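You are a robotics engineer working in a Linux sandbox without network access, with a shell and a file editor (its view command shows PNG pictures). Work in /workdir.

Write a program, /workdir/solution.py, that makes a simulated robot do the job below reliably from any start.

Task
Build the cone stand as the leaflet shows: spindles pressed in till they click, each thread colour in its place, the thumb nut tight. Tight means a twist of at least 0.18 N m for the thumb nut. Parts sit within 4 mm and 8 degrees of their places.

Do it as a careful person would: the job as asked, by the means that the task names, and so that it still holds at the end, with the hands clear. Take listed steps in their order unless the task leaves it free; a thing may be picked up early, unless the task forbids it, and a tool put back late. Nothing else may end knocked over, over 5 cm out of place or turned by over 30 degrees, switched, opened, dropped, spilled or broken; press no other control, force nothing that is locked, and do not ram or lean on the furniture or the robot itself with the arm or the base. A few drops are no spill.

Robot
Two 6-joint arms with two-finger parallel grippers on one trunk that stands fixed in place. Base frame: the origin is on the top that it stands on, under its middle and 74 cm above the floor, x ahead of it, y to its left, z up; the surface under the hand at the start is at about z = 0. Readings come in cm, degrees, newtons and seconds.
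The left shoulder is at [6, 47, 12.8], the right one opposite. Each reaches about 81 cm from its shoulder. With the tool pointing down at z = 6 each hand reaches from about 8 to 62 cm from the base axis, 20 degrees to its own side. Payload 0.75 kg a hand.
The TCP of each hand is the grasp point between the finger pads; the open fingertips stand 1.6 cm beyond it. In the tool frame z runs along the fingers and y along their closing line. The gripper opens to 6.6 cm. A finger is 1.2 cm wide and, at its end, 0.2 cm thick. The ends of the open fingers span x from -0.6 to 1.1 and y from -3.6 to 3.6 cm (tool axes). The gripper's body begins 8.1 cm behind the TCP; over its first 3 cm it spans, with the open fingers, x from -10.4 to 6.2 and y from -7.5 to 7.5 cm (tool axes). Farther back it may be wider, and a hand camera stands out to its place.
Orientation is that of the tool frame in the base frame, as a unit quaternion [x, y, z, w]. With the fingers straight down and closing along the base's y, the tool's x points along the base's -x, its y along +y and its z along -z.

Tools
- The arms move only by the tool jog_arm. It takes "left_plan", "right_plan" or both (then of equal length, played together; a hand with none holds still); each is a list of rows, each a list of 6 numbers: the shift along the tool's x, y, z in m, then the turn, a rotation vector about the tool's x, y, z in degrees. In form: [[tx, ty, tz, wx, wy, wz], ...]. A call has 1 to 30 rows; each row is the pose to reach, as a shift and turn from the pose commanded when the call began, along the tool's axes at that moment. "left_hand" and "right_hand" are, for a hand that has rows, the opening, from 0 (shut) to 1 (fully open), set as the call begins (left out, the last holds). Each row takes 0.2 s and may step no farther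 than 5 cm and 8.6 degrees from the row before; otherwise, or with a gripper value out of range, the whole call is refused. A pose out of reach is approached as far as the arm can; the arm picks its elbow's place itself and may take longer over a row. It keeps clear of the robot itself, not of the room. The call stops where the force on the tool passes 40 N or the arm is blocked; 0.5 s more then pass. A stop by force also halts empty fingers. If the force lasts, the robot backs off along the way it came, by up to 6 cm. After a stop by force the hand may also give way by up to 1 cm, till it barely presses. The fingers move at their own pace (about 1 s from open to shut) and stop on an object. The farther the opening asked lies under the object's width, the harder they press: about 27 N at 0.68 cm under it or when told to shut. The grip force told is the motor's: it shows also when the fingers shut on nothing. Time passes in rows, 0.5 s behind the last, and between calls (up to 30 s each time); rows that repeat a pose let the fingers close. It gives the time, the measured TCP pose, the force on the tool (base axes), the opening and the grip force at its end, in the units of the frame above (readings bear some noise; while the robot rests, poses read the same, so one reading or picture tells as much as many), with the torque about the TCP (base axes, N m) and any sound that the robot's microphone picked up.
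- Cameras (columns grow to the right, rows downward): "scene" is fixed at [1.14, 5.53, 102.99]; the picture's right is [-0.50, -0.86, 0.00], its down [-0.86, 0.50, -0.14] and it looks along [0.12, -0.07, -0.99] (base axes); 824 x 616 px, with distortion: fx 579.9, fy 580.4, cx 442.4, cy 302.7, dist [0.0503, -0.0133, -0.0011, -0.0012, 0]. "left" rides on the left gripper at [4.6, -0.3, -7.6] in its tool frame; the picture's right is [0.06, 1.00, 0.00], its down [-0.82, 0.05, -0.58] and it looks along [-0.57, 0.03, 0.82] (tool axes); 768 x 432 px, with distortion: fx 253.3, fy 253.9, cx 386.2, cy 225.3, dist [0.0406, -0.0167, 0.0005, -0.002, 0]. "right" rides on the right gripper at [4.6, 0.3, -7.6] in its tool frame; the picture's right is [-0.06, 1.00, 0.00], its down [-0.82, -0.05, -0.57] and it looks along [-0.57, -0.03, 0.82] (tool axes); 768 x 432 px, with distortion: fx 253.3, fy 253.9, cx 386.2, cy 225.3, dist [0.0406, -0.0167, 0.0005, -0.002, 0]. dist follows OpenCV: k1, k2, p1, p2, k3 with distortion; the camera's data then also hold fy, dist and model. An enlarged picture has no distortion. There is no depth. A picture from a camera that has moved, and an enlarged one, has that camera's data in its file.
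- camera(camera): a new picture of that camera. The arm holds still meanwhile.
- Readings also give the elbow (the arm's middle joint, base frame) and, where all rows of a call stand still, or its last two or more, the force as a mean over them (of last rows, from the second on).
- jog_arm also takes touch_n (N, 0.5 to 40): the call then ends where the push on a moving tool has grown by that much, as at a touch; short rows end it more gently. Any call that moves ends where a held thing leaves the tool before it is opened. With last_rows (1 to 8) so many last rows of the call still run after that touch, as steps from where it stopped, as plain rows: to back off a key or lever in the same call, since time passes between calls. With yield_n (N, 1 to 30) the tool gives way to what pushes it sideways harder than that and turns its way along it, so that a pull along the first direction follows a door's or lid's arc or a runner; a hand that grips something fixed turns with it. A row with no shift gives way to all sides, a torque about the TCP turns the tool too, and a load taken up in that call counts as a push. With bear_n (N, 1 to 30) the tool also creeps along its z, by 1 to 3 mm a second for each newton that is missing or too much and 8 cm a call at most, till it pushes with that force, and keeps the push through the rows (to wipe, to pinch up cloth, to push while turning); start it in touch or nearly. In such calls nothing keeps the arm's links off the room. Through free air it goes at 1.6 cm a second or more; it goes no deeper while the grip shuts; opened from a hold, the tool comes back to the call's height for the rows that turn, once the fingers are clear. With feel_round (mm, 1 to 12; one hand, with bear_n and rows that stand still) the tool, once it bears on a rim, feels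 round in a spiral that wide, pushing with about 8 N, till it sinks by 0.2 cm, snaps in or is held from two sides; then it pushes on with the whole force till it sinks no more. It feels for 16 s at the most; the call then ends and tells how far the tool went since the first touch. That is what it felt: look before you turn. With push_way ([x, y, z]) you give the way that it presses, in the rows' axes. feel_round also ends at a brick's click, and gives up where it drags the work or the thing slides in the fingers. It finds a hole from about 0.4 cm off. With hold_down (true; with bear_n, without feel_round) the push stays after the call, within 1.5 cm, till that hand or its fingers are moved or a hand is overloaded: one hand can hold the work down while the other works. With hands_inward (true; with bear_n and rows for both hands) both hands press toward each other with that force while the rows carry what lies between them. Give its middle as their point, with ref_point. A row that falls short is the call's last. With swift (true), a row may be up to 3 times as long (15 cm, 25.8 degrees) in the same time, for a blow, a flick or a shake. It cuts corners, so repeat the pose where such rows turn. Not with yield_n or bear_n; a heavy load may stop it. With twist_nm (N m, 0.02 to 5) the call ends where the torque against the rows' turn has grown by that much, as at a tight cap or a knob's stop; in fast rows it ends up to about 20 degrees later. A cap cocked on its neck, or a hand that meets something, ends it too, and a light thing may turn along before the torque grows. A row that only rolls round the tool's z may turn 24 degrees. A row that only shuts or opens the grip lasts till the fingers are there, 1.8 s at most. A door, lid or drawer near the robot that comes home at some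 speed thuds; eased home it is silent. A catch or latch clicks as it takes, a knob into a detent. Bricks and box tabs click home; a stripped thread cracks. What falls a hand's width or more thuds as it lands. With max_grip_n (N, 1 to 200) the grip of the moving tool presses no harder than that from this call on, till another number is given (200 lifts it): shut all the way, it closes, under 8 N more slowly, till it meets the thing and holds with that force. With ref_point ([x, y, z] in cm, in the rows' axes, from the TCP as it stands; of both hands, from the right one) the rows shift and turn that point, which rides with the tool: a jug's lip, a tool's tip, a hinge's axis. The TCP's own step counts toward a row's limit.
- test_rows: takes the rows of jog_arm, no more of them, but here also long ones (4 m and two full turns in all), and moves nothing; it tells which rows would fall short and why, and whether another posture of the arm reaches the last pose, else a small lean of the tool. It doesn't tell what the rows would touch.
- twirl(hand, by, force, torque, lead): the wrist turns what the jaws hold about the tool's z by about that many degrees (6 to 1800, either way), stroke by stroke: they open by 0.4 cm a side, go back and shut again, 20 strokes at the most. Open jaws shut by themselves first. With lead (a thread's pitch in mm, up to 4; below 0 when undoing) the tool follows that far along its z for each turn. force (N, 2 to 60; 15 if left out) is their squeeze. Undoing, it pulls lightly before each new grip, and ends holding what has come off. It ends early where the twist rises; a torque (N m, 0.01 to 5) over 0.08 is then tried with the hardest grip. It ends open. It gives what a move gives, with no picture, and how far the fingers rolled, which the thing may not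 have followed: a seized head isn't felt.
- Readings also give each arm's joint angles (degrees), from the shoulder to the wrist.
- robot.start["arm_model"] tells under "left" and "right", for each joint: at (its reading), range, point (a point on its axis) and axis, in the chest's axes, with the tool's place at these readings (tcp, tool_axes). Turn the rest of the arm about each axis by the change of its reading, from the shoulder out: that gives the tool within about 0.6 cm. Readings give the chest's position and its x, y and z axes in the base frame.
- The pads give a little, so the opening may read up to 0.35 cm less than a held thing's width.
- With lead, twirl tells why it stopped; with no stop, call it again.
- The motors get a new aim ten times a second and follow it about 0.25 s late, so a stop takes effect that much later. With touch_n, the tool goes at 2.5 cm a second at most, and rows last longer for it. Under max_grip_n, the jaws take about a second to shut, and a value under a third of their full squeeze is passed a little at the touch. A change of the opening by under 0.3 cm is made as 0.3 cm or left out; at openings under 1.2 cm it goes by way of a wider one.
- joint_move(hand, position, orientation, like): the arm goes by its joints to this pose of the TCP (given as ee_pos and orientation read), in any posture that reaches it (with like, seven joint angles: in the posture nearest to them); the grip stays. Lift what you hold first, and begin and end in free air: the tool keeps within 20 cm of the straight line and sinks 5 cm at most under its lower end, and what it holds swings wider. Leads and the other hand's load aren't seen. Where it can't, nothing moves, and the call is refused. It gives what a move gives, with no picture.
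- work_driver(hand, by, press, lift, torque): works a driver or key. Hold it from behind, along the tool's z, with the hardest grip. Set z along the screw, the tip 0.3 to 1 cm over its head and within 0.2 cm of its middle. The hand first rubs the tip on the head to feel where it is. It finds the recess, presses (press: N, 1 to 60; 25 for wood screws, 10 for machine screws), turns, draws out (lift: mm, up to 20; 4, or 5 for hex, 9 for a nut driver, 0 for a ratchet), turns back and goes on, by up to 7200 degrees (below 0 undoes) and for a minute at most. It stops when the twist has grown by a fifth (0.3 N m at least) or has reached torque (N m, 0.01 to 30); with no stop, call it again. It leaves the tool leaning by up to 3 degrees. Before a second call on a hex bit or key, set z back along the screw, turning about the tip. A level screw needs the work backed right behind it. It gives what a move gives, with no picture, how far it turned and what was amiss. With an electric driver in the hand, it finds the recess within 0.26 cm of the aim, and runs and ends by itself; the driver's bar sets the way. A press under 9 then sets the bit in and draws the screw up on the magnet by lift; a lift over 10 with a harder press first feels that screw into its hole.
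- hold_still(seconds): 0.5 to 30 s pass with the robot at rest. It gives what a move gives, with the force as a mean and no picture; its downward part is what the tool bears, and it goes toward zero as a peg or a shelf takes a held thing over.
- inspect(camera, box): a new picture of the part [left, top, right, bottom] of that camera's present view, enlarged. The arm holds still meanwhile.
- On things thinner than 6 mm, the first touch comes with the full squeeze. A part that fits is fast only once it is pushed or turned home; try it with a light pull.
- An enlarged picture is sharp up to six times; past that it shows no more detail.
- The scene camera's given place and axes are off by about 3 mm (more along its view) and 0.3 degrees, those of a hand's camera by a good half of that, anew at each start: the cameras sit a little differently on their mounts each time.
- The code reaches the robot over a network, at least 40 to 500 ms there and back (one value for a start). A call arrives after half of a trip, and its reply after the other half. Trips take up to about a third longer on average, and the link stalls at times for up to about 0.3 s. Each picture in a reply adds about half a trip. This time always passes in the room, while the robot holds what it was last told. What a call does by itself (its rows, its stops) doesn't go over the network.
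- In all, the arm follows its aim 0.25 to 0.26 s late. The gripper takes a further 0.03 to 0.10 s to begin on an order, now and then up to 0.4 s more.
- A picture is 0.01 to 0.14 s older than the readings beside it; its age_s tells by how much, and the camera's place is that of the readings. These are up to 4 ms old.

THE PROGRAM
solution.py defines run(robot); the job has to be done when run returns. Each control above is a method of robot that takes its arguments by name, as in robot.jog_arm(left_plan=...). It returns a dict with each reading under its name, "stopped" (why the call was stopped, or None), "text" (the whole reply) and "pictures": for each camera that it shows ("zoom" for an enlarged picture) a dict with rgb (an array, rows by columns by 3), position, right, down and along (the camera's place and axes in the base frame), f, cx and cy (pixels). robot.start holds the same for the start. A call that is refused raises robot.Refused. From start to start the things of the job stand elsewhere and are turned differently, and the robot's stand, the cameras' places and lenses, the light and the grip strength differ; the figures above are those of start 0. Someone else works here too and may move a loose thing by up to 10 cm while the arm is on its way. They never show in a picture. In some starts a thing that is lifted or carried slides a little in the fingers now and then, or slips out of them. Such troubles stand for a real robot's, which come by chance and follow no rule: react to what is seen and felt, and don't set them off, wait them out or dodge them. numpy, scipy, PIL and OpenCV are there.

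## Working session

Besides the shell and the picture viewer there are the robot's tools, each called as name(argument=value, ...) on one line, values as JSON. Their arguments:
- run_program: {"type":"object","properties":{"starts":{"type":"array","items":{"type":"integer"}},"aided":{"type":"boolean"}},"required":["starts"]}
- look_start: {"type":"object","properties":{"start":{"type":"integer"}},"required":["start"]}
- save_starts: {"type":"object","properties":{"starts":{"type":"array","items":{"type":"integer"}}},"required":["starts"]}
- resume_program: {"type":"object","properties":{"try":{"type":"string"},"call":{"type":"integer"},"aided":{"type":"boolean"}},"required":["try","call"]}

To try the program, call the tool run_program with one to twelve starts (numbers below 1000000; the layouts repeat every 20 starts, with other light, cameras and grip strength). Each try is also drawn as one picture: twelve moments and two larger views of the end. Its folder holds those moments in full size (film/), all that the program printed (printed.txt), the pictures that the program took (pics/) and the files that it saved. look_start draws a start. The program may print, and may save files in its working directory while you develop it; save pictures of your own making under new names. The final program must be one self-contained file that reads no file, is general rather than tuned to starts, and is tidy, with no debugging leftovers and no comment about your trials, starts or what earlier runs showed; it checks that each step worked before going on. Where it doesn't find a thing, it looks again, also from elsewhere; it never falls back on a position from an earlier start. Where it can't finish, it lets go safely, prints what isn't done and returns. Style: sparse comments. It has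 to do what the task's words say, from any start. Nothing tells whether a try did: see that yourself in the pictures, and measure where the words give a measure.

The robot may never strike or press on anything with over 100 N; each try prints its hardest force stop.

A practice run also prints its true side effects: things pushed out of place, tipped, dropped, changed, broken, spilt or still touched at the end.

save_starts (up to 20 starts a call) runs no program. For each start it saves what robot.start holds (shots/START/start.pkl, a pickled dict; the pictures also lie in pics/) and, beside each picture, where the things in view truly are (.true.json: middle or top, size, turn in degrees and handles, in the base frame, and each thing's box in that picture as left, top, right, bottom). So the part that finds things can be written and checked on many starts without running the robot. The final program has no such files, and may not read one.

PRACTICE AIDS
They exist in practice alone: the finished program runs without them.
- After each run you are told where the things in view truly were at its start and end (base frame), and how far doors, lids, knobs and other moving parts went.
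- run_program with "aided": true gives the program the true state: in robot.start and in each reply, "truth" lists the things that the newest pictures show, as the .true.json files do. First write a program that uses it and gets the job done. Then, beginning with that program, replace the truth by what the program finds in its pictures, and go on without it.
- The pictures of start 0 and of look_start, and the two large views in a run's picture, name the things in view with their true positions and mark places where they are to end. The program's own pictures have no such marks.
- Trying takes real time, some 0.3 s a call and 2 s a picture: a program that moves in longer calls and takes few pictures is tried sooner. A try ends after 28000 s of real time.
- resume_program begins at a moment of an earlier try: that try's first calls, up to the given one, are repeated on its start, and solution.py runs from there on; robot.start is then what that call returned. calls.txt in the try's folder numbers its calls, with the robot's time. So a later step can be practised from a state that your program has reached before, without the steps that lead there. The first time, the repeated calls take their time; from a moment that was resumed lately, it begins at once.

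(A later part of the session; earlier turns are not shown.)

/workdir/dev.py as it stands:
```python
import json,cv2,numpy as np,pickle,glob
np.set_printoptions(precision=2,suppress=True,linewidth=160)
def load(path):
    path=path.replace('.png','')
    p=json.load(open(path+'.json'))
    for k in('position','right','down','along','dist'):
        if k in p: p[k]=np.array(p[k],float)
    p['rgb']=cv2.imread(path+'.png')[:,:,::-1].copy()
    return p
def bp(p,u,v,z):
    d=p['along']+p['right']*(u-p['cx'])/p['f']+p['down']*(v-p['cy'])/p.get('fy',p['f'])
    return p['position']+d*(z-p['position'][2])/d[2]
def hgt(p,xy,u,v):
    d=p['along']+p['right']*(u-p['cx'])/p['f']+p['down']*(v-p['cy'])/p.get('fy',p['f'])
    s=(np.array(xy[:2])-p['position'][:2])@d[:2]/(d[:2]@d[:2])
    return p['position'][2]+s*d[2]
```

```bash
cd /workdir && cat src/i_fit.py
```

```text
# ---------------------------------------------------------------- fitting parts

STANDOFF = 2.2
PLAY = {BASE: (0.05, 0.05, 0.005, 0.01, 0.01, 0.2), SPINDLE: (0.01, 0.01, 0.01, 0.7, 0.7, 0.01),
        MAST: (0.01, 0.01, 0.01, 0.4, 0.4, 0.5), BAR: (0.03, 0.03, 0.08, 1.2, 1.2, 1), NUT: (0.02, 0.02, 0.2, 0.5, 0.5, 0.01)}
OTHER_PLAY = 0.1, 0.1, 0.2, 0.8, 0.8, 0.01
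IN_HAND = 0.12, 0.03, 0.12, 0.4, 1.3, 0.4
HAND_ERROR = 0.15, 0.15, 0.13, 0.27, 0.27, 0.27


def watch(room, watcher, point, known):
    """Brings a free hand's camera to where it sees the point, if possible across the known heading; whether it did."""
    cloud, screens = room.cloud(watcher), room.screens([watcher])
    targets = point + box((-0.8, 0.8), (-0.8, 0.8), (-0.9, 0.3, 1.6))
    poses = [sighting(watcher, point, heading, tilt, distance, off_axis) for heading in range(0, 360, 15)
             for tilt, off_axis in ((10, 32), (25, 28), (40, 22), (55, 16), (66, 16)) for distance in (21, 27, 34)]
    options = []
    for T in poses + [watcher.tool]:
        ray = put(T, watcher.mount[:3, 3]) - point
        if angle_of(-ray, put(pose(R=T), spin(-24, 1)[:3, 2])) < 17:
            alike = max(0, abs((heading_of(ray) - known) % 180 - 90) - 25) / 10
            stays = np.allclose(T, watcher.tool)
            options.append((watcher.strain(T) + norm(ray) / 12 + abs(angle_of(ray, UP) - 58) / 25 + alike - 1.5 * stays, T))
    best = 14, None
    for cost, T in sorted(options, key=lambda option: option[0]):
        if cost >= best[0]:
            break
        eye = put(T, watcher.mount[:3, 3])
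        hidden = np.any([solid.hides(put(inv(at), targets), put(inv(at), eye), grown) for solid, at, grown in screens], 0)
        cost += 8 * hidden.mean()
        if cost < best[0] and room.clearance(watcher, watcher.joints_for(T), WIDEST, cloud) > 2.2:
            best = cost, T
    DEV.note('watch', best[0], best[1] is not None and np.array([heading_of(put(best[1], watcher.mount[:3, 3]) - point), angle_of(put(best[1], watcher.mount[:3, 3]) - point, UP)]).round())  #dev
    if best[1] is not None and not np.allclose(best[1], watcher.tool):
        room.travel(watcher, best[1], WIDEST)
    return best[1] is not None


def rough_shift(links, shifts, index):
    """The shift at which most edges match for one of the changes of the links, given the shifts of the others."""
    D = [pose(shift) for shift in shifts]
    links = [(view, edges, lambda own, place=place: place(D[:index] + own + D[index + 1:])) for view, edges, place in links]
    best = 0.35, np.zeros(3)
    for shift in sorted(0.55 * box(*[(0, -1, 1)] * 3), key=norm)[:19]:
        (change,), matched = align(links, [(0.25, 0.25, 0.25, 0.05, 0.05, 0.05)], (0.45, 0.3, 0.2), np.r_[shift, 0, 0, 0])
        if share_of(matched) > best[0] + 0.05:
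            best = share_of(matched), change[:3, 3]
        if best[0] > 0.68:
            break
    return best[1]


def gauge(room, arm, views, marks, scales):
    """Fits the marks, the held part and the poses of the cameras to the views, of which the first is the arm's.

    Gives the share of the edges that matched for each of these things.
    """
    held = [arm.held] * bool(arm.held)
    things = marks + held
    spreads = [PLAY.get(mark.kind, OTHER_PLAY) for mark in marks] + [IN_HAND] * len(held) + [HAND_ERROR] * len(views)
    for scale in scales:
        tools = {view: view.T @ inv(view.mount) for view in views}

        def tool(D, view):
            return tools[view] @ D[len(things) + views.index(view)]

        def placed(D, thing):
            if thing is arm.held:
                return tool(D, views[0]) @ about(PINCH, D[len(marks)]) @ inv(arm.grasp)
            T = thing.T
            while thing in marks:
                T, thing = about(thing.T[:3, 3], D[marks.index(thing)]) @ T, thing.carrier
            return T

        def link(thing, view):
            other = views[-1] if view is views[0] else views[0]
            edges = edges_in(view, thing.kind, thing.T, room.screens([thing] + room.arms) + other.hand_screen)
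            return view, edges, lambda D: inv(tool(D, view) @ view.mount) @ placed(D, thing)

        links = {(thing, view): link(thing, view) for thing in things for view in views}
        start = np.zeros((len(spreads), 6))
        for k in range(len(views))[::-1] if scale == 1 else ():
            seen = [links[mark, views[k]] for mark in marks]
            if held and k == 0 < len(views) - 1 and sum(len(edges) for _, edges, _ in seen) < 25:
                seen = [links[arm.held, view] for view in views[1:]]
            start[len(things) + k, :3] = rough_shift(seen, start[:, :3], len(things) + k)
        D, matched = align(list(links.values()), scale * np.array(spreads), scale * np.array([0.55, 0.4, 0.3, 0.22]), start)
        if scale < 1: DEV.shot('gauge ' + things[-1].name)  #dev
        DEV.note('  gauge', *[x for t, d in zip([t.name[-4:] for t in things] + ['cam'] * 3, D) for x in (t, np.r_[d[:3, 3], angles(d)])], ' '.join('%d/%d' % (m.sum(), len(m)) for m in matched), 'rough', start[len(things):, :3].ravel() if scale == 1 else '')  #dev
        shares = {thing: share_of(matched[i * len(views):(i + 1) * len(views)]) for i, thing in enumerate(things)}
        poses = {thing: placed(D, thing) for thing in things if shares[thing] > 0.35}
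        for thing, T in poses.items():
            room.move(thing, T)
            if thing is arm.held:
                arm.grasp = inv(T) @ tool(D, views[0])
        for k, view in enumerate(views):
            if share_of(matched[k::len(views)]) > 0.4:
                view.T = tool(D, view) @ view.mount
        arm.trust(views[0])
    if len(views) > 1:
        room.other(arm).trust(views[-1])
    return shares


def find_in_hand(room, arm, views, enough):
    """Looks for the held part wherever it may have slid or swung between the fingers."""
    part, screens, pinch = arm.held, room.screens([arm.held]), arm.tool @ pose(PINCH)
    slips = box((0, -0.8, 0.8, -1.6, 1.6), (0, -6, 6, -13, 13, -24, 24, -36, 36, -50, 50, -65, 65, -80, 80), (0, 0.8, 1.6, 2.4, -0.8))
    best = 0.5, part.T
    for x, swing, z in sorted(slips, key=lambda slip: norm(slip * (1, 0.035, 0.6)))[:220]:
        M = spin(swing, 1) @ pose((x, 0, z)) @ inv(pinch) @ part.T
        links = [(view, edges_in(view, part.kind, pinch @ M, screens), lambda D, view=view: inv(view.T) @ pinch @ D[0] @ M)
                 for view in views]
        D, matched = align(links, [(0.25, 0.03, 0.25, 0.4, 3, 0.4)], (0.6, 0.35, 0.2, 0.1))
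        if share_of(matched) > best[0] + 0.03:
            best = share_of(matched), pinch @ D[0] @ M
        if best[0] > enough:
            break
    DEV.note('  in hand', best[0], (inv(pinch) @ best[1] @ inv(part.T) @ pinch)[:3, 3], angles(inv(pinch) @ best[1] @ inv(part.T) @ pinch))  #dev
    arm.grasp = inv(best[1]) @ arm.tool
    arm.follow()


def measure(room, arm, seat, sides=1):
    """Measures a seat and the parts at it with the hand's camera, and with the other hand's from so many sides."""
    base, watcher, mouth = room.base, room.other(arm), put(seat.T, seat.entry * UP)
    near = mouth + box((-6, 6), (-6, 6), (-3, 6))
    views, known = [], heading_of(arm.tool[:3, 1]) + 90
    for _ in range(sides):
        if watch(room, watcher, mouth, known):
            views.append(watcher.look(np.vstack([near, base.corners]) if mouth[2] < 15 else near))
            known = heading_of(views[-1].T[:3, 3] - mouth)
    views.insert(0, arm.look())
    marks = [base] + [thing for thing in room.riders(base) if norm((thing.T[:3, 3] - mouth)[:2]) < 2.5]
    shares = gauge(room, arm, views, marks, (1, 0.4))
    if max(shares[mark] for mark in marks) < 0.4:
        if sides == 2:
            raise Lost(base)
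        return measure(room, arm, seat, 2)
    enough = 0.78 if arm.held and arm.held.kind in (SPINDLE, MAST) else 0.62  # a rod that has slid differs only at its ends
    if arm.held and shares[arm.held] < enough:
        find_in_hand(room, arm, views, enough + 0.08)
        shares = gauge(room, arm, views, marks, (0.4,))
    return shares


def line_up(room, arm, seat, sides):
    """Brings the held part over its seat, and measures both."""
    part = arm.held
    for _ in range(4):
        _, T, drop = placing(room, arm, part.kind, seat, arm.grasp, min(arm.width + 1, WIDEST), room.cloud(but=[part]))
        if T is None:
            raise Unfit('the %s cannot be fitted as it is held' % part.name)
        turned = inv(seat.T) @ T @ inv(arm.grasp)
        room.travel(arm, seat.above(T, seat.entry + STANDOFF))
        shares = measure(room, arm, seat, sides)
        off = inv(seat.above(seat.T @ turned @ arm.grasp, seat.entry + STANDOFF)) @ arm.tool
        DEV.note('lined', part.name, np.array(list(shares.values())), off[:3, 3], angles(off), 'release', drop)  #dev
        if shares[part] < 0.45 or shares[seat.carrier] < 0.35 and sides == 1:
            sides = 2
        elif norm(off[:3, 3]) < 1.6 and norm(angles(off)) < 5:
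            return Insertion(room, arm, seat, turned, drop)
    raise Unfit('the %s does not show over its place' % part.name)


class Insertion:
    """A held part on its way into its seat. Heights count from the mouth that it is to pass."""

    def __init__(self, room, arm, seat, turned, drop=0.0):
        self.room, self.arm, self.part, self.seat = room, arm, arm.held, seat
        self.turned, self.drop = turned, drop
        self.mouth, self.aside = seat.entry, np.eye(4)

    def goal(self, height):
        return self.seat.above(self.seat.T @ self.aside @ self.turned @ self.arm.grasp, self.mouth + height)

    @property
    def foot(self):
        return inv(self.arm.grasp)[:3, 3]

    @property
    def height(self):
        return self.seat.height_of(self.part) - self.mouth

    def sink(self, depth, step=0.25):
        """Lets the part down in steps till it is that deep or stalls."""
        stalls = 0
        while self.height > -depth and stalls < (2 if self.height < 0.2 else 4):
            before = self.height
            self.arm.creep(self.goal(max(before - step, -depth - 0.25)), self.foot)
            stalls = stalls + 1 if self.height > before - max(0.1, 0.25 * min(step, before + depth)) else 0
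        DEV.note('  sunk', self.height, put(inv(self.seat.T), self.part.T[:3, 3])[:2], 'Fz', self.arm.force[2])  #dev

    def tap(self, depth, asides):
        """Taps the foot on the mouth at each of the asides till it sinks in that deep; whether it did."""
        for self.aside in asides:
            self.sink(depth + 0.2)
            if self.height < -depth:
                self.aside = np.eye(4)
                return True
            touch = self.height
            for _ in range(2):
                if self.height < touch + 0.2:
                    self.arm.play([self.arm.steered(self.goal(max(touch, 0) + 0.45), self.foot)] * 2)
        return False

    def is_in(self, depth):
        """Whether the cameras see the part in the mouth, and not just pushed aside in the fingers."""
        share = measure(self.room, self.arm, self.seat)[self.part]
        off = inv(self.seat.T) @ self.part.T
        DEV.note('  is in', share, self.height, off[:2, 3], angle_of(off[:3, 2], UP))  #dev
        return share > 0.4 and self.height < 0.3 - depth and norm(off[:2, 3]) < 0.6 and angle_of(off[:3, 2], UP) < 12

    def press(self, forces, depth):
        """Presses down ever harder till it clicks or is that deep."""
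        for newtons in forces:
            self.arm.bear(self.goal(self.height), self.foot, newtons)
            DEV.note('  press', newtons, self.height, put(inv(self.seat.T), self.part.T[:3, 3])[:2], 'Fz', self.arm.force[2])  #dev
            if self.arm.clicked or self.arm.reply['stopped'] or self.height < -depth:
                break


def enter(room, arm, seat, mouths):
    """Leads the held part through the mouths, each a height over the seat and the depth that shows it has passed."""
    count = 0
    for attempt in range(7):
        insertion = line_up(room, arm, seat, 2 if attempt or seat.carrier.kind is MAST else 1)
        arm.slide(insertion.goal(0.8), 0.6)
        for insertion.mouth, depth in mouths:
            taps = 3 if insertion.mouth == seat.entry else 8
            asides = [pose(put(spin(137 * k), ((0.06 + 0.02 * attempt) * (k > count), 0, 0))) for k in range(count, count + taps)]
            count += taps
            if not (insertion.tap(depth, asides) and insertion.is_in(depth)):
                break
        else:
            return insertion
        arm.slide(raised(arm.tool, seat.entry + STANDOFF - max(seat.height_of(arm.held), 0)), 0.8)
    raise Unfit('the %s does not go in' % arm.held.name)


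def let_go(arm, back=4):
    arm.held = None
    arm.relax()
    arm.jaws(min(arm.width + 1.1, WIDEST))
    arm.slide(arm.tool @ pose((0, 0, -back)), 1.0)


def withdraw(room, arm):
    """Draws the hand straight out of whatever it is at: up with a part in it, else backward."""
    if not arm.held and arm.squeeze > 2 and arm.gap > 0.6:
        arm.jaws(min(arm.gap + 1.5, WIDEST))
    arm.relax()
    cloud = room.cloud(but=[arm.held])
    for distance in range(12):
        T = raised(arm.tool, distance) if arm.held else arm.tool @ pose((0, 0, -distance))
        if room.clearance(arm, arm.joints_for(T), arm.gap, cloud, arm.load) > 1:
            if distance and arm.strain(T) < np.inf:
                arm.slide(T, 1.0)
            break


def confirm(room, arm, part, seat):
    """Checks that a part that has left the hand sits in its place."""
    for sides in (1, 2):
        part.T, part.carrier = seat.T, seat.carrier
        share = measure(room, arm, seat, sides).get(part, 0)
        DEV.note('SEATED?', part.name, share, (inv(seat.T) @ part.T)[:3, 3], angles(inv(seat.T) @ part.T)); dev_near(part)  #dev
        if share > 0.5 and abs(seat.height_of(part)) < 0.35:
            return
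    part.carrier = None
    raise Lost(part)


def set_down(room, arm, places):
    """Puts the held part on the first of the places that the arm can take it to."""
    part, cloud = arm.held, room.cloud(but=[arm.held])
    for place in places + free_places(room, part, part.T)[:150]:
        _, T, _ = placing(room, arm, part.kind, place, arm.grasp, min(arm.width + 1.1, WIDEST), cloud, 12)
        if T is not None:
            break
    else:
        raise Trouble('there is no place for the %s' % part.name)
    room.travel(arm, raised(T, 3))
    insertion = Insertion(room, arm, place, inv(place.T) @ T @ inv(arm.grasp))
    insertion.sink(-0.6, 0.8)
    insertion.sink(0.4)
    let_go(arm)
    part.T = place.T @ insertion.turned
```

```bash
cd /workdir && cat src/j_job.py src/dev.py m_drop.py m_plain.py notes.sh
```

```text
# ---------------------------------------------------------------- the thumb nut

NUT_FOOT = TENON + 0.15
THREAD, PITCH = 0.6, 0.1  # how far the nut has to be screwed down, and how far it goes in a turn
NUT_OPENING = 4.4
TIGHT = 0.24


def strokes_for(room, nut, at, span):
    """The arm and the grip that turn the nut farthest in one stroke, with the first and the last angle."""
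    cloud, best = room.cloud(but=[nut]), (np.inf,)
    for arm, grip in product(room.arms, grips(NUT)):
        costs = []
        for angle in range(0, 360, 10):
            T = at(grip, angle, THREAD)
            cost = max(arm.strain(T), arm.strain(T @ pose((0, 0, -3))) - 4)
            costs.append(cost if cost < 4 and room.clearance(arm, arm.joints_for(T), NUT_OPENING, cloud) > 0.2 else np.inf)
        for first, length in product(range(36), range(4, span // 10 + 1)):
            cost = grip.cost + max(costs[k % 36] for k in range(first, first + length + 1)) - length
            if cost < best[0]:
                best = cost, arm, grip, 10 * (first + length), 10 * first
    if best[0] == np.inf:
        raise Trouble('the thumb nut is out of reach')
    return best[1:]


def tighten(room, span):
    """Screws the nut down in strokes of up to that span, till the twist ends two of them in a row."""
    nut, axis = room.all(NUT)[0], Seat(room.all(MAST)[0], pose(NUT_FOOT * UP), 1.0)

    def at(grip, angle, height):
        return axis.above(pose(axis.T[:3, 3], room.base.T) @ spin(angle) @ grip.T, height)

    def arc(begin, end, step):
        return [arm.joints_for(at(grip, angle, height)) for angle in np.linspace(begin, end, int(abs(end - begin) / step) + 2)[1:]]

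    def seen_height(sides):
        for sides in range(sides, 3):
            if measure(room, arm, axis, sides)[nut] > 0.5:
                DEV.note('  nut', axis.height_of(nut), sides)  #dev
                return np.clip(axis.height_of(nut), 0, THREAD + 0.2)
        nut.carrier = None
        raise Lost(nut)

    arm, grip, first, last = strokes_for(room, nut, at, span)
    DEV.note('strokes', arm.name, angle_of(grip.T[:3, 2], -UP), first, last)  #dev
    room.travel(arm, at(grip, first, THREAD) @ pose((0, 0, -3)), NUT_OPENING)
    height, stops = seen_height(1), 0
    arm.slide(at(grip, first, height), 0.7)
    for stroke in range(int(1.5 * 360 * THREAD / PITCH / (first - last)) + 6):
        if stroke % 4 == 0 or stops:
            height = seen_height(min(stops, 1))
        if stops >= 2 and height < 0.3:
            DEV.nut_test(room, arm, at, grip, first, height)  #dev
            return arm.slide(arm.tool @ pose((0, 0, -3)), 1.0)
        arm.trim(at(grip, first, height), PINCH, 0.12, 3)
        if norm(put(at(grip, first, height), PINCH) - put(arm.tool, PINCH)) > 0.6:
            raise Trouble('the hand does not get to the thumb nut')
        arm.play([arm.u] * 3, 0, touching=True, max_grip_n=22)
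        if not 2 < arm.gap < 3:
            raise Trouble('the fingers missed the thumb nut')
        end = first - 36 if stops else last
        path = arc(first, end, 2 if stops else 4)
        stopped = arm.play(path + path[-1:], touching=True, twist_nm=TIGHT)
        angle = first - (first - end) * (norm(np.array(path) - arm.u, axis=1).argmin() + 1) / len(path) if stopped else end
        DEV.nut(arm, 'stroke %d %.0f %s' % (stroke, first - angle, stopped and stopped[11:17] + stopped[29:55]))  #dev
        if stopped and 'torque' not in stopped or arm.gap < 2:
            raise Trouble('the fingers slid off the thumb nut')
        stops = stops + 1 if stopped else 0
        height = max(height - PITCH * (first - angle) / 360, 0)
        arm.jaws(NUT_OPENING)
        arm.play(arc(angle, first, 7.5))
    raise Trouble('the thumb nut does not get tight')


# ---------------------------------------------------------------- the job

def find_base(room):
    """Finds the base and the mat that it stands on."""
    room.things, room.mat = [], None
    for least, swings in product((0.78, 0.6), ((0, 0), (70, 0), (-35, 30))):
        for arm, swing in zip(room.arms, swings):
            room.travel(arm, arm.home + swing * np.eye(6)[0], WIDEST)
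        view = room.scene()
        if not survey(room, [view], least, least < 0.7, PARTS[:1]):
            break
    else:
        raise Trouble('the base is not to be seen')
    shift = (MAT - room.base.T[2, 3]) * UP
    room.scene_shift, view.T, room.base.T = room.scene_shift + shift, pose(shift) @ view.T, pose(shift) @ room.base.T
    survey(room, [view], 0.65, parts=PARTS[:2])
    guess = pose(room.base.middle * (1, 1, 0))
    guess = likeliest(scan(view, BOARD, [guess], 18, 0.8) + [(0.1, guess)])[1]
    room.mat = Thing('mat', BOARD, refine(view, BOARD, guess, room.screens(), 0.01, 0.01, (1.2, 0.8, 0.5, 0.3))[1])
    room.arms[1].leeway = LEEWAY + np.clip(1.5 - room.mat.middle[1], 0, 4)  # the farther the mat lies toward the wall, the farther that is
    return view


def get_ready(room):
    """Calibrates both arms and finds all parts."""
    views = [find_base(room)]
    survey(room, views, 0.8)
    for arm in room.arms:
        views += calibrate(room, arm)[:2]
        room.park(arm)
    shift = np.mean([arm.shift for arm in room.arms], 0) * (1, 1, 0)
    room.scene_shift = room.scene_shift - shift
    for arm in room.arms:
        arm.shift = arm.shift - shift
    for item in room.things + views + [room.mat]:
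        item.T = pose(-shift) @ item.T
    missing = survey(room, views[1:], 0.8)
    for arm in room.arms:
        for view in overview(room, arm) if missing else ():
            views.append(view)
            missing = survey(room, [view], 0.8)
            if not missing:
                break
        room.park(arm)
    missing = missing and survey(room, views, 0.62) and survey(room, views, 0.6, True)
    if set(missing) - {'leaflet'}:
        raise Trouble('this is not to be seen: ' + ', '.join(missing))


def empty_hands(room):
    for arm in room.arms:
        if arm.held:
            set_down(room, arm, free_places(room, arm.held))


def put_aside(room, thing, seat, later=()):
    """Takes the thing to a stopover on its way to the seat; whether there is one."""
    place = stopover(room, thing, seat, later)
    DEV.note('stopover', thing.name, place and put(place.place, thing.kind.solid.middle), place and heading_of(place.T[:3, 0]))  #dev
    arm = place and pick(room, [thing], place)
    if arm:
        set_down(room, arm, [place] + free_places(room, thing))
    return bool(arm)


def fetch(room, things, seat):
    """Takes one of the things, by way of a stopover on the mat if no grip suits both its place and its seat."""
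    empty_hands(room)
    for _ in range(3):
        refresh(room, room.scene())
        arm = pick(room, things, seat)
        if arm:
            return arm
        if not any(put_aside(room, thing, seat) for thing in things):
            arm = min(room.arms, key=lambda arm: norm(arm.shoulder - things[0].middle))
            next(overview(room, arm, [things[0].middle]), None)
            if not locate(room, arm, things[0]):
                raise Lost(things[0])
    raise Trouble('no grip suits the %s' % things[0].name)


def make_room(room, to_come):
    """Lays the long parts out anew that no grip would suit once the steps before theirs are done."""
    empty_hands(room)
    later = {}
    for _, kind, seat, _ in to_come:
        thing = next(thing for thing in room.loose(kind) if thing not in later)
        with supposing(later):
            easy = kind not in (MAST, BAR) or plan(room, [thing], seat, 8)[1]
            seated = seat.T
        if not easy:
            put_aside(room, thing, seat, later)
        later[thing] = seated


def recover(room, trouble):
    for arm in room.arms:
        withdraw(room, arm)
    if isinstance(trouble, Lost):
        look_again(room, trouble.thing)
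    elif isinstance(trouble, Unfit):
        empty_hands(room)
    else:
        for arm in sorted(room.arms, key=lambda arm: bool(arm.held)):
            room.park(arm)


def persist(room, task, tries=8):
    """Does the task, and takes it up again after a mishap."""
    trouble = None
    for _ in range(tries):
        try:
            if trouble:
                recover(room, trouble)
            return task()
        except Trouble as error:
            trouble = error
            DEV.trouble(room, error)  #dev
    raise trouble


def fit(room, kind, seat, how):
    """Fits a part of that kind; after a mishap it goes on with the same part."""
    things, arm = room.loose(kind), None

    def task():
        nonlocal things, arm
        if not (arm and (arm.held or things[0].carrier)):
            arm = None
            arm = fetch(room, things, seat)
            things, arm.clicked = [arm.held], False
        part = things[0]
        try:
            if arm.held:
                how(room, arm, seat)
                let_go(arm)
        except Lost as lost:
            if lost.thing is not part or norm((part.T - seat.T)[:2, 3]) > 3:
                raise
            arm.jaws(min(arm.width + 1.1, WIDEST))
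        confirm(room, arm, part, seat)
        if kind is SPINDLE and not arm.clicked:
            part.T, part.carrier = raised(part.T, 0.5), None
            raise Trouble('the spindle has not clicked')

    persist(room, task)


def press_in(room, arm, seat):
    insertion = enter(room, arm, seat, [(seat.entry, 0.22)])
    for most in (20, 26, 32):
        insertion.press(np.linspace(6, most, 4), seat.entry + 0.5)
        DEV.note('CLICK', arm.clicked)  #dev
        if arm.clicked:
            return
        arm.relax()
        if not insertion.is_in(0.22):
            raise Trouble('the spindle is not in its hole')
    arm.clicked = insertion.height < 0.1 - seat.entry


def slide_on(room, arm, seat):
    insertion = enter(room, arm, seat, [(seat.entry, min(0.7, seat.entry / 2))])
    insertion.sink(seat.entry - insertion.drop, 1.2)


def seat_bar(room, arm, seat):
    insertion = enter(room, arm, seat, [(seat.entry, 0.6), (TENON - SHAFT, 0.5)])
    insertion.sink(insertion.mouth - 0.1)


def on_spindle(room, hole, height):
    """The seat on the hole's spindle at that height over the base's foot."""
    spindle = min(room.all(SPINDLE), key=lambda thing: norm(thing.T[:3, 3] - put(room.base.T, (*hole, 0))))
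    return Seat(spindle, pose((0, 0, height - SPINDLE_FOOT)), SPINDLE_FOOT + 8.5 - height, (0.3, 1.2, 2.2))


def steps(room):
    """The leaflet's steps: what each is called, the kind of part, its seat and the way to fit it."""
    base, mast = room.base, room.all(MAST)[0]
    for hole in sorted(HOLES, key=lambda hole: put(base.T, (*hole, 0))[1]):
        yield 'spindles', SPINDLE, Seat(base, pose((*hole, SPINDLE_FOOT)), PLATE - SPINDLE_FOOT), press_in
    for name, kinds, height in (('foam pads', [PAD] * 3, PLATE), ('cone holders', [HOLDER] * 3, PLATE + 1), ('cones', CONES, PLATE + 1)):
        for k in (1, 0, 2):
            yield name, kinds[k], on_spindle(room, HOLES[k], height), slide_on
    yield 'mast', MAST, Seat(base, pose((*SOCKET, PLATE)), SOCKET_TOP - PLATE), slide_on
    yield 'guide bar', BAR, Seat(mast, pose(SHAFT * UP), STUD - SHAFT), seat_bar
    yield 'thumb nut', NUT, Seat(mast, pose((NUT_FOOT + THREAD) * UP), STUD - NUT_FOOT - THREAD), slide_on


def build(room, to_do):
    persist(room, lambda: get_ready(room), 3)
    DEV.stage(room, 'ready')  #dev
    for index, (name, kind, seat, how) in enumerate(steps(room)):
        if index < DEV.first or index in DEV.skip: continue  #dev
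        del to_do[:to_do.index(name)]
        if kind is CONES[1]:
            with suppress(Trouble):
                persist(room, lambda: make_room(room, list(steps(room))[index:]), 4)
        fit(room, kind, seat, how)
        DEV.stage(room, 'step%d' % index)  #dev
    spans = iter((110, 60, 40, 40, 40))

    def screw_on():
        if room.loose(NUT):
            fit(room, NUT, seat, slide_on)
        tighten(room, next(spans))

    persist(room, screw_on, 5)


def leave(room):
    """Puts down what is still held and takes the hands away."""
    for arm in room.arms:
        with suppress(Trouble):
            withdraw(room, arm)
    with suppress(Trouble):
        empty_hands(room)
    for arm in room.arms:
        with suppress(Trouble):
            room.park(arm)


def run(robot):
    room = Room(robot)
    to_do = ['spindles', 'foam pads', 'cone holders', 'cones', 'mast', 'guide bar', 'thumb nut']
    try:
        build(room, to_do)
        print('The cone stand is built.')
    except Trouble as trouble:
        print('Stopped, as %s. Not done: %s.' % (trouble, ', '.join(to_do)))
    leave(room)
class Dev:
    skip = (); first = 0; calls = 0; truth = []; now = 0
    def stage(self, room, tag):
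        dev_save(room, tag); self.troubles = max(self.troubles - 1, 0)
    def trouble(self, room, error):
        self.note('TROUBLE', repr(error)[:150], 'call', self.calls); dev_truth('trouble', [getattr(error, 'thing', Thing('none', 0, 0)).name])
        self.troubles += 1
        assert self.troubles < self.most
    def nut(self, arm, tag):
        o = []
        for t in arm.reply.get('truth') or []:
            if t['name'] == 'thumb nut': o += [t['centre'], t['yaw']]
            if t['name'] in ('cone stand base', 'thread guide bar'): o += [t['name'][-3:], t['yaw'], t['tilt']]
        self.note(tag[:60], *o, 'Fz', arm.force[2], 'Tz', arm.reply[arm.name + '_ft_torque'][2], 'gap', arm.gap, arm.reply[arm.name + '_grasp_force'])
    def nut_test(self, *a): pass
    on = False; troubles = 0; most = 5; n = 0; log = []; tag = ''
    def overlay(self, links, D, matched, owner):
        self.last = (links, D, matched, owner)
    def draw(self, name):
        links, D, matched, owner = self.last; ims = {}
        for k, (view, edges, place) in enumerate(links):
            im = ims.setdefault(id(view), view.rgb[:, :, ::-1].copy())
            if len(edges):
                for p, ok in zip(view.trace(place(D), edges)[0], matched[owner == k]):
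                    cv2.circle(im, (int(p[0] * 16), int(p[1] * 16)), 20, (0, 200, 0) if ok else (0, 0, 255), -1, cv2.LINE_AA, 4)
        for j, im in enumerate(ims.values()):
            cv2.imwrite('%s_%d.jpg' % (name, j), im)
    def shot(self, tag):
        self.n += 1; self.draw('f%03d_%s' % (self.n, tag.replace(' ', '')))
    def note(self, *a):
        with open('notes.txt', 'a') as f:
            f.write(' '.join(np.array2string(np.asarray(x), precision=2, suppress_small=True, max_line_width=300) if isinstance(x, (np.ndarray, float, np.floating)) else str(x) for x in a) + '\n')
    def heard(self, arm):
        extra = [l for l in arm.reply['text'].split('\n') if not l.startswith(('left_', 'right_', 'time', 'chest')) and 'joints allow' not in l]
        if extra: self.note('  !!', arm.name, 'call', self.calls, ' / '.join(extra)[:200])
    def keep(self, name, x):
        import pickle
        with open(name + '.pkl', 'ab') as f: pickle.dump(x, f)
DEV = Dev()
def dev_truth(tag, names=None):
    for t in DEV.truth:
        if 'foot_top_z' in t and (names is None or t['name'].split()[-1] in [n.split()[-1] for n in names]): DEV.note('   TRUE', tag, t['name'], t['centre'], t['yaw'], t['tilt'], t['foot_top_z'])
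def dev_near(part):
    for t in DEV.truth:
        if 'foot_top_z' in t and t['name'].split()[-1] == part.name.split()[-1] and norm(np.array(t['centre'][:2]) - part.middle[:2]) < 5: DEV.note('   TRUE', t['name'], t['centre'], t['yaw'], t['tilt'], t['foot_top_z'])
def dev_say(arm, tag):
    DEV.note(' >', tag, 'tcp', arm.tool[:3, 3], 'tilt', angles(arm.tool @ spin(180, 1)), 'F', arm.force, 'gap', arm.gap)
KINDS = [BASE, SPINDLE, PAD, HOLDER, *CONES, MAST, BAR, NUT, BLOCK, LEAFLET]
def dev_save(room, tag):
    import pickle
    st = dict(things=[(t.name, KINDS.index(t.kind), t.T, room.things.index(t.carrier) if t.carrier else None) for t in room.things], scene=room.scene_shift, first=room.first_scene if tag == 'ready' else None, mat=room.mat.T,
              arms=[{**{k: getattr(a, k) for k in ('offsets', 'shift', 'fix', 'slack', 'grasp', 'width', 'mount', 'told_mount', 'u', 'gap', 'pushed', 'leeway')}, 'held': room.things.index(a.held) if a.held else None,
                     'lens': (a.lens.f, a.lens.centre, a.lens.distortion)} for a in room.arms], calls=DEV.calls)
    pickle.dump(st, open('state_%s.pkl' % tag, 'wb')); DEV.note('STATE', tag, 'call', DEV.calls, 'time', DEV.now)
def dev_load(robot, st):
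    start = dict(robot.start)
    if 'chest position' not in start: start['chest position'] = (0, 0, 12.8)
    pic = dict(rgb=np.zeros((432, 768, 3), np.uint8), right=(1, 0, 0), down=(0, 1, 0), along=(0, 0, 1), position=(0, 0, 0), f=1, cx=1, cy=1)
    start['pictures'] = dict(left=pic, right=pic)
    for h in ('left', 'right'):
        for k, v in (('_ee_pos', (30, 0, 20)), ('_orientation', (0, 1, 0, 0)), ('_finger_gap', 6.6), ('_contact_force', (0, 0, 0)), ('_grasp_force', 0)): start.setdefault(h + k, v)
    robot.start = start
    room = Room(robot); room.scene_shift = st['scene']; room.mat = Thing('mat', BOARD, st['mat'])
    room.things = [Thing(n, KINDS[k], T) for n, k, T, b in st['things']]
    for t, (n, k, T, b) in zip(room.things, st['things']): t.carrier = None if b is None else room.things[b]
    for a, d in zip(room.arms, st['arms']):
        d = dict(d); h = d.pop('held'); a.lens.f, a.lens.centre, a.lens.distortion = d.pop('lens')
        for k, v in d.items(): setattr(a, k, v)
        a.held = None if h is None else room.things[h]
    DEV.calls = st['calls']
    return room
class Counted:
    def __init__(s, robot): s.r = robot; s.start = robot.start; s.Refused = robot.Refused; DEV.calls = 0
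    def __getattr__(s, n):
        def call(**k):
            DEV.calls += 1; r = getattr(s.r, n)(**k); DEV.now = r.get('time', DEV.now); return r
        return call
def dev_guard(f):
    def run(robot):
        try: f(Counted(robot))
        except Exception as e:
            import traceback; DEV.note('CRASH', traceback.format_exc()); print('CRASH', repr(e)[:150])
    return run
DEV.skip = {0, 2, 4, 5, 7, 8, 10, 11}; DEV.most = 99; DEV.drop = False
RNG = np.random.default_rng()
_play, _fit = Arm.play, fit
def play(self, path, gap=None, touching=False, **options):
    if DEV.drop and self.held and self.held.kind is DEV.drop and len(path) > 9:
        DEV.drop = False; k = int(RNG.integers(0, 7)); path = np.array(path)
        if k: _play(self, path[:k])
        held, self.held = self.held, None; held.T = self.tool @ inv(self.grasp)
        _play(self, [path[k]] * 3 + [path[k + 1]], min(self.gap + 1.2, WIDEST))
        self.held = held; self.follow(); self.read(self.robot.hold_still(seconds=2))
        DEV.note('DROPPED', held.name, k, held.middle, 'call', DEV.calls)
        raise self.dropped()
    return _play(self, path, gap, touching, **options)
Arm.play = play
_persist = persist
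def persist(room, task, tries=5): return _persist(room, task, tries)
def fit(room, kind, seat, how):
    late = kind in (MAST, BAR, NUT)
    DEV.drop = (not late or RNG.random() < 0.25) and kind
    try: _fit(room, kind, seat, how)
    except Trouble as e:
        DEV.note('GAVE UP', repr(e)); DEV.drop = False
        if late: raise
        leave(room); DEV.skip = set(range(12))
_look = look_again
def look_again(room, thing):
    dev_save(room, 'lost%d' % DEV.calls); _look(room, thing); DEV.note('REFOUND', thing.name, thing.middle, thing.T[:3, 2]); dev_truth('refound', [thing.name])
def nut_test(room, arm, at, grip, first, height):
    dev_save(room, 'tight')
    for twist in (0.12, 0.24, 0.32, 0.42) * (RNG.random() < 0.5):
        arm.trim(at(grip, first, height), PINCH, 0.12, 3)
        arm.play([arm.u] * 3, 0, touching=True, max_grip_n=200)
        path = [arm.joints_for(at(grip, first - a, height)) for a in range(2, 36, 2)]
        s = arm.play(path, touching=True, twist_nm=twist); DEV.nut(arm, 'test %.2f %s' % (twist, s and s[11:17] + s[29:55]))
        arm.jaws(NUT_OPENING); arm.play(path[:norm(np.array(path) - arm.u, axis=1).argmin() + 1][::-3] + path[:1] * 2); DEV.nut(arm, 'test back')
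DEV.nut_test = nut_test
run = dev_guard(run)
run = dev_guard(run)
#!/bin/bash
# notes.sh run [egrep-exclude]
grep -Ev "${2:-^found|^cal|^fingers|^offsets}" /workdir/runs/$1/notes.txt | sed -E 's/ +/ /g; s/\[ /[/g; s/ \]/]/g; s/([^0-9])0\.([0-9])/\1.\2/g' | cut -c1-${3:-200}
```

```bash
cd /workdir && ./notes.sh 022_start115 '^found' 260 | head -60; cat runs/022_start115/calls.txt | head -40 | cut -c1-160
```

```text
 !! right call 9 the right upper arm leant on something, up to 34 N / hardest press of base, trunk or arm so far: 34 N / stops so far: 1 / stopped in row 8 (right hand): the arm was blocked (upper arm on something out
travel time: 22.0
left_ee_pos: [32.57, 41.5, 28.85]
left_orientation: [.104, .985, -.016, .137]
left_contact_force: [-.1, .8, .2]
left_ft_torque: [.01, .07, -.08]
left_finger_gap: 6.59
left_grasp_force: .1
left_joint angles: [11.5, -25.9, .0, 105.0, .3, 85.1, -.6]
left_elbow: [-1.62, 48.6, 42.38]
right_ee_pos: [27.72, -30.57, 28.65]
right_orientation: [-.315, .94, .042, .125]
right_contact_force: [.2, -.2, 1.0]
right_ft_torque: [-.06, .02, -.06]
right_finger_gap: 6.59
right_grasp_force: .1
right_joint angles: [37.2, -25.4, .0, 104.9, .0, 85.4, .0]
right_elbow: [-.03, -51.51, 42.5]
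right joints allow a turn about the tool's z of: [170.0, -170.0]
the right upper arm leant on something, up to 34 N
chest position: [-.01, .01, 12.8]
chest axes: [[1.0, .0, .0], [.0, 1.0, .0], [.0, .0, 1.0]]
hardest press of base, trunk or arm so far: 34 N
stops so far: 1
stopped in row 8 (right hand): the arm was blocked (upper arm on something outside); the commanded pose is now the measured one
TROUBLE Trouble('the right arm did not get there: stopped in row 8 (right hand): the arm was blocked (upper arm on something outside); the commanded pose is n call 9
 !! right call 10 the right upper arm leant on something, up to 10 N / hardest press of base, trunk or arm so far: 34 N / stops so far: 1
 !! left call 11 hardest press of base, trunk or arm so far: 34 N / stops so far: 1
 !! right call 12 hardest press of base, trunk or arm so far: 34 N / stops so far: 1
 !! left call 14 hardest press of base, trunk or arm so far: 34 N / stops so far: 1
 !! right call 15 hardest press of base, trunk or arm so far: 34 N / stops so far: 1
 !! left call 17 hardest press of base, trunk or arm so far: 34 N / stops so far: 1
 !! left call 18 hardest press of base, trunk or arm so far: 34 N / stops so far: 1
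 !! right call 19 the right upper arm leant on something, up to 37 N / hardest press of base, trunk or arm so far: 37 N / stops so far: 2 / stopped in row 8 (right hand): the arm was blocked (upper arm on something out
travel time: 41.9
left_ee_pos: [32.52, 41.56, 28.53]
left_orientation: [.104, .985, -.015, .135]
left_contact_force: [1.5, .2, 1.2]
left_ft_torque: [.0, .05, -.06]
left_finger_gap: 6.59
left_grasp_force: .1
left_joint angles: [11.4, -26.0, .0, 105.7, .3, 84.8, -.7]
left_elbow: [-1.61, 48.51, 42.4]
right_ee_pos: [27.72, -30.65, 28.53]
right_orientation: [-.31, .941, .045, .124]
right_contact_force: [-.3, -.5, .7]
right_ft_torque: [-.01, -.02, -.08]
right_finger_gap: 6.59
right_grasp_force: .0
right_joint angles: [36.7, -25.6, .0, 105.2, .4, 85.2, .3]
right_elbow: [-.1, -51.5, 42.4]
right joints allow a turn about the tool's z of: [170.0, -170.0]
the right upper arm leant on something, up to 37 N
chest position: [-.01, .01, 12.8]
chest axes: [[1.0, .0, .0], [.0, 1.0, .0], [.0, .0, 1.0]]
hardest press of base, trunk or arm so far: 37 N
stops so far: 2
stopped in row 8 (right hand): the arm was blocked (upper arm on something outside); the commanded pose is now the measured one
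TROUBLE Trouble('the right arm did not get there: stopped in row 8 (right hand): the arm was blocked (upper arm on something outside); the commanded pose is n call 19
 !! right call 20 the right upper arm leant on something, up to 11 N / hardest press of base, trunk or arm so far: 37 N / stops so far: 2
1 3.2 s jog_arm
2 6.5 s jog_arm
3 6.6 s camera
4 10.9 s jog_arm
5 11.9 s jog_arm
6 12.0 s camera
7 17.6 s jog_arm
8 19.9 s jog_arm
9 22.0 s jog_arm
10 24.0 s jog_arm
11 25.1 s jog_arm
12 26.1 s jog_arm
13 26.2 s camera
14 30.7 s jog_arm
15 31.7 s jog_arm
16 31.8 s camera
17 37.5 s jog_arm
18 39.7 s jog_arm
19 41.9 s jog_arm
20 43.7 s jog_arm
21 44.8 s jog_arm
22 45.8 s jog_arm
23 45.9 s camera
24 50.4 s jog_arm
25 51.4 s jog_arm
26 51.5 s camera
27 57.2 s jog_arm
28 59.7 s jog_arm
29 61.8 s jog_arm
30 63.7 s jog_arm
```

```bash
cd /workdir && for s in 102 106 108 109 113 114 117 118; do echo == $s; ./notes.sh 022_start$s 'xxx' 170 | grep -E '^strokes|^test|TROUBLE.*slid|^stroke .*(torque|force|block)' | tail -16; done
```

```text
== 102
strokes right 28. 120 10
TROUBLE Trouble('the fingers slid off the thumb nut') call 525
strokes right 20. 90 30
TROUBLE Trouble('the fingers slid off the thumb nut') call 546
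strokes right 20. 80 40
stroke 2 22 row 7 : the torque grew by the a ase -91. 0 bar -94. 0 [29.5, -2.5, 25.0] 14. Fz 2.6 Tz .02 gap 2.45 18.1
stroke 3 23 row 13): the torque grew by the ase -91. 0 bar -94. 1 [29.4, -2.8, 25.1] 14. Fz 1.7 Tz .05 gap 2.45 17.8
== 106
strokes right 28. 120 10
stroke 20 39 row 11): the torque grew by the ase -90. 0 bar -92. 1 [30.5, -2.5, 25.1] 160. Fz -.5 Tz -.01 gap 2.45 18.4
stroke 21 6 row 4 : the torque grew by the a ase -90. 0 bar -92. 2 [30.3, -2.6, 25.1] 160. Fz .3 Tz .01 gap 2.46 18.5
== 108
strokes right 28. 120 10
TROUBLE Trouble('the fingers slid off the thumb nut') call 398
strokes right 20. 90 30
TROUBLE Trouble('the fingers slid off the thumb nut') call 412
strokes right 20. 80 40
stroke 1 7 row 3 : the torque grew by the a ase -90. 0 bar -93. 1 [30.7, -2.4, 25.0] -58. Fz 1.1 Tz -.01 gap 2.43 18.8
stroke 2 6 row 5 : the torque grew by the a ase -90. 0 bar -94. 0 [30.8, -2.5, 25.0] -60. Fz -.1 Tz .09 gap 2.43 19.
== 109
strokes right 28. 120 10
TROUBLE Trouble('the fingers slid off the thumb nut') call 537
strokes right 20. 90 30
TROUBLE Trouble('the fingers slid off the thumb nut') call 553
strokes right 20. 80 40
stroke 1 25 row 9 : the torque grew by the a ase -91. 0 bar -92. 1 [30.3, -2.6, 25.1] -37. Fz .9 Tz -.13 gap 2.39 19.1
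stroke 2 17 row 10): the torque grew by the ase -91. 0 bar -93. 1 [30.4, -2.7, 25.1] -40. Fz -.1 Tz .12 gap 2.45 19.3
test .12 row 3 : the torque grew by the a ase -91. 0 bar -93. 1 [30.4, -2.6, 25.1] -39. Fz -.7 Tz -.05 gap 2.48 32.9
test back ase -91. 0 bar -92. 1 [30.4, -2.6, 25.1] -39. Fz -2.6 Tz -.04 gap 4.38 .1
test .24 row 10): the torque grew by the ase -91. 0 bar -94. 1 [30.5, -2.6, 25.1] -43. Fz -.1 Tz .22 gap 2.41 33.1
test back ase -91. 0 bar -92. 1 [30.4, -2.7, 25.1] -41. Fz -1.7 Tz -.05 gap 4.41 0.
test .32 row 12): the torque grew by the ase -91. 0 bar -93. 2 [30.3, -2.7, 25.1] -43. Fz -.1 Tz .17 gap 2.42 33.
test back ase -91. 0 bar -92. 2 [30.4, -2.8, 25.1] -43. Fz -1. Tz .02 gap 4.42 .1
test .42 row 17): the torque grew by the ase -91. 0 bar -94. 1 [30.4, -2.6, 25.1] -49. Fz -.4 Tz .13 gap 2.43 33.1
test back ase -91. 0 bar -92. 1 [30.4, -2.7, 25.1] -48. Fz -3. Tz -.06 gap 4.43 .1
== 113
TROUBLE Trouble('the fingers slid off the thumb nut') call 489
strokes right 20. 90 30
TROUBLE Trouble('the fingers slid off the thumb nut') call 513
strokes right 20. 80 40
TROUBLE Trouble('the fingers slid off the thumb nut') call 530
strokes right 20. 80 40
stroke 0 15 row 5 : the torque grew by the a ase -90. 0 bar -92. 1 [30.5, -2.3, 25.1] 23. Fz .1 Tz -.04 gap 2.45 19.3
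stroke 1 15 row 9 : the torque grew by the a ase -90. 0 bar -93. 1 [30.5, -2.4, 25.1] 21. Fz -.3 Tz .08 gap 2.45 17.3
test .12 row 3 : the torque grew by the a ase -90. 0 bar -91. 1 [30.4, -2.6, 25.1] 23. Fz -.4 Tz -.03 gap 2.47 33.
test back ase -90. 0 bar -91. 1 [30.3, -2.5, 25.1] 23. Fz -1.6 Tz .04 gap 4.37 .1
test .24 None ase -90. 0 bar -94. 0 [30.6, -2.3, 25.0] 12. Fz .8 Tz .41 gap 2.45 32.8
test back ase -90. 0 bar -91. 1 [30.3, -2.6, 25.1] 15. Fz -3.2 Tz -.07 gap 4.45 .1
test .32 row 14): the torque grew by the ase -90. 0 bar -93. 1 [30.4, -2.4, 25.1] 12. Fz 1.4 Tz .17 gap 2.43 33.1
test back ase -90. 0 bar -91. 1 [30.3, -2.2, 25.1] 14. Fz -2.6 Tz -.06 gap 4.43 .2
test .42 row 16): the torque grew by the ase -90. 0 bar -94. 0 [30.6, -2.2, 25.0] 9. Fz 1.9 Tz .03 gap 2.43 33.1
test back ase -90. 0 bar -93. 0 [30.6, -2.3, 25.0] 9. Fz -3.1 Tz -.04 gap 4.43 0.
== 114
strokes left 28. 350 240
stroke 19 106 row 29: the torque grew by the a ase -87. 0 bar -88. 1 [34.7, 4.6, 25.1] -159. Fz 4.9 Tz -.12 gap 2.46 21.6
stroke 20 25 row 14: the torque grew by the a ase -87. 0 bar -90. 1 [34.9, 4.5, 25.1] -165. Fz .2 Tz .08 gap 2.46 20.7
== 117
strokes left 28. 170 60
stroke 19 94 row 26: the torque grew by the a ase 88. 0 bar 87. 2 [29.6, 2.3, 25.1] 93. Fz 5.4 Tz -.02 gap 2.48 23.3
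stroke 21 20 row 6 the torque grew by the am ase 88. 0 bar 86. 0 [29.2, 2.9, 25.0] 78. Fz -.8 Tz -.04 gap 2.41 23.
stroke 22 15 row 10: the torque grew by the a ase 88. 0 bar 86. 1 [29.3, 2.9, 25.1] 79. Fz .2 Tz -.05 gap 2.44 23.6
test .12 row 4 the torque grew by the am ase 88. 0 bar 86. 1 [29.3, 2.8, 25.0] 78. Fz .3 Tz -.08 gap 2.48 23.1
test back ase 88. 0 bar 86. 1 [29.3, 2.8, 25.0] 78. Fz -3.2 Tz -.06 gap 4.39 .1
test .24 None ase 88. 0 bar 85. 1 [29.1, 3.1, 25.1] 77. Fz 3.3 Tz .17 gap 2.34 23.1
test back ase 88. 0 bar 87. 1 [29.6, 3.0, 25.1] 79. Fz -3.1 Tz -.02 gap 4.42 .1
test .32 None ase 88. 0 bar 84. 0 [29.2, 2.8, 25.0] 75. Fz 2.1 Tz .16 gap 2.38 22.7
test back ase 88. 0 bar 86. 1 [29.4, 2.7, 25.0] 77. Fz -3.3 Tz -.06 gap 4.39 .1
test .42 None ase 88. 0 bar 84. 0 [29.2, 2.9, 25.0] 74. Fz 2.9 Tz .21 gap 2.38 23.1
test back ase 88. 0 bar 87. 1 [29.6, 2.7, 25.1] 77. Fz -3.4 Tz -.08 gap 4.39 0.
== 118
strokes right 28. 120 10
TROUBLE Trouble('the fingers slid off the thumb nut') call 452
strokes right 20. 90 30
stroke 1 4 row 3 : the torque grew by the a ase -90. 0 bar -92. 1 [30.5, -2.3, 25.1] 54. Fz -1.1 Tz -.06 gap 2.46 19.
stroke 3 26 row 9 : the torque grew by the a ase -90. 0 bar -92. 1 [30.5, -2.3, 25.1] 49. Fz .7 Tz -.05 gap 2.46 17.9
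stroke 4 28 row 16): the torque grew by the ase -90. 0 bar -91. 1 [30.3, -2.5, 25.1] 49. Fz .5 Tz -.04 gap 2.44 18.1
```

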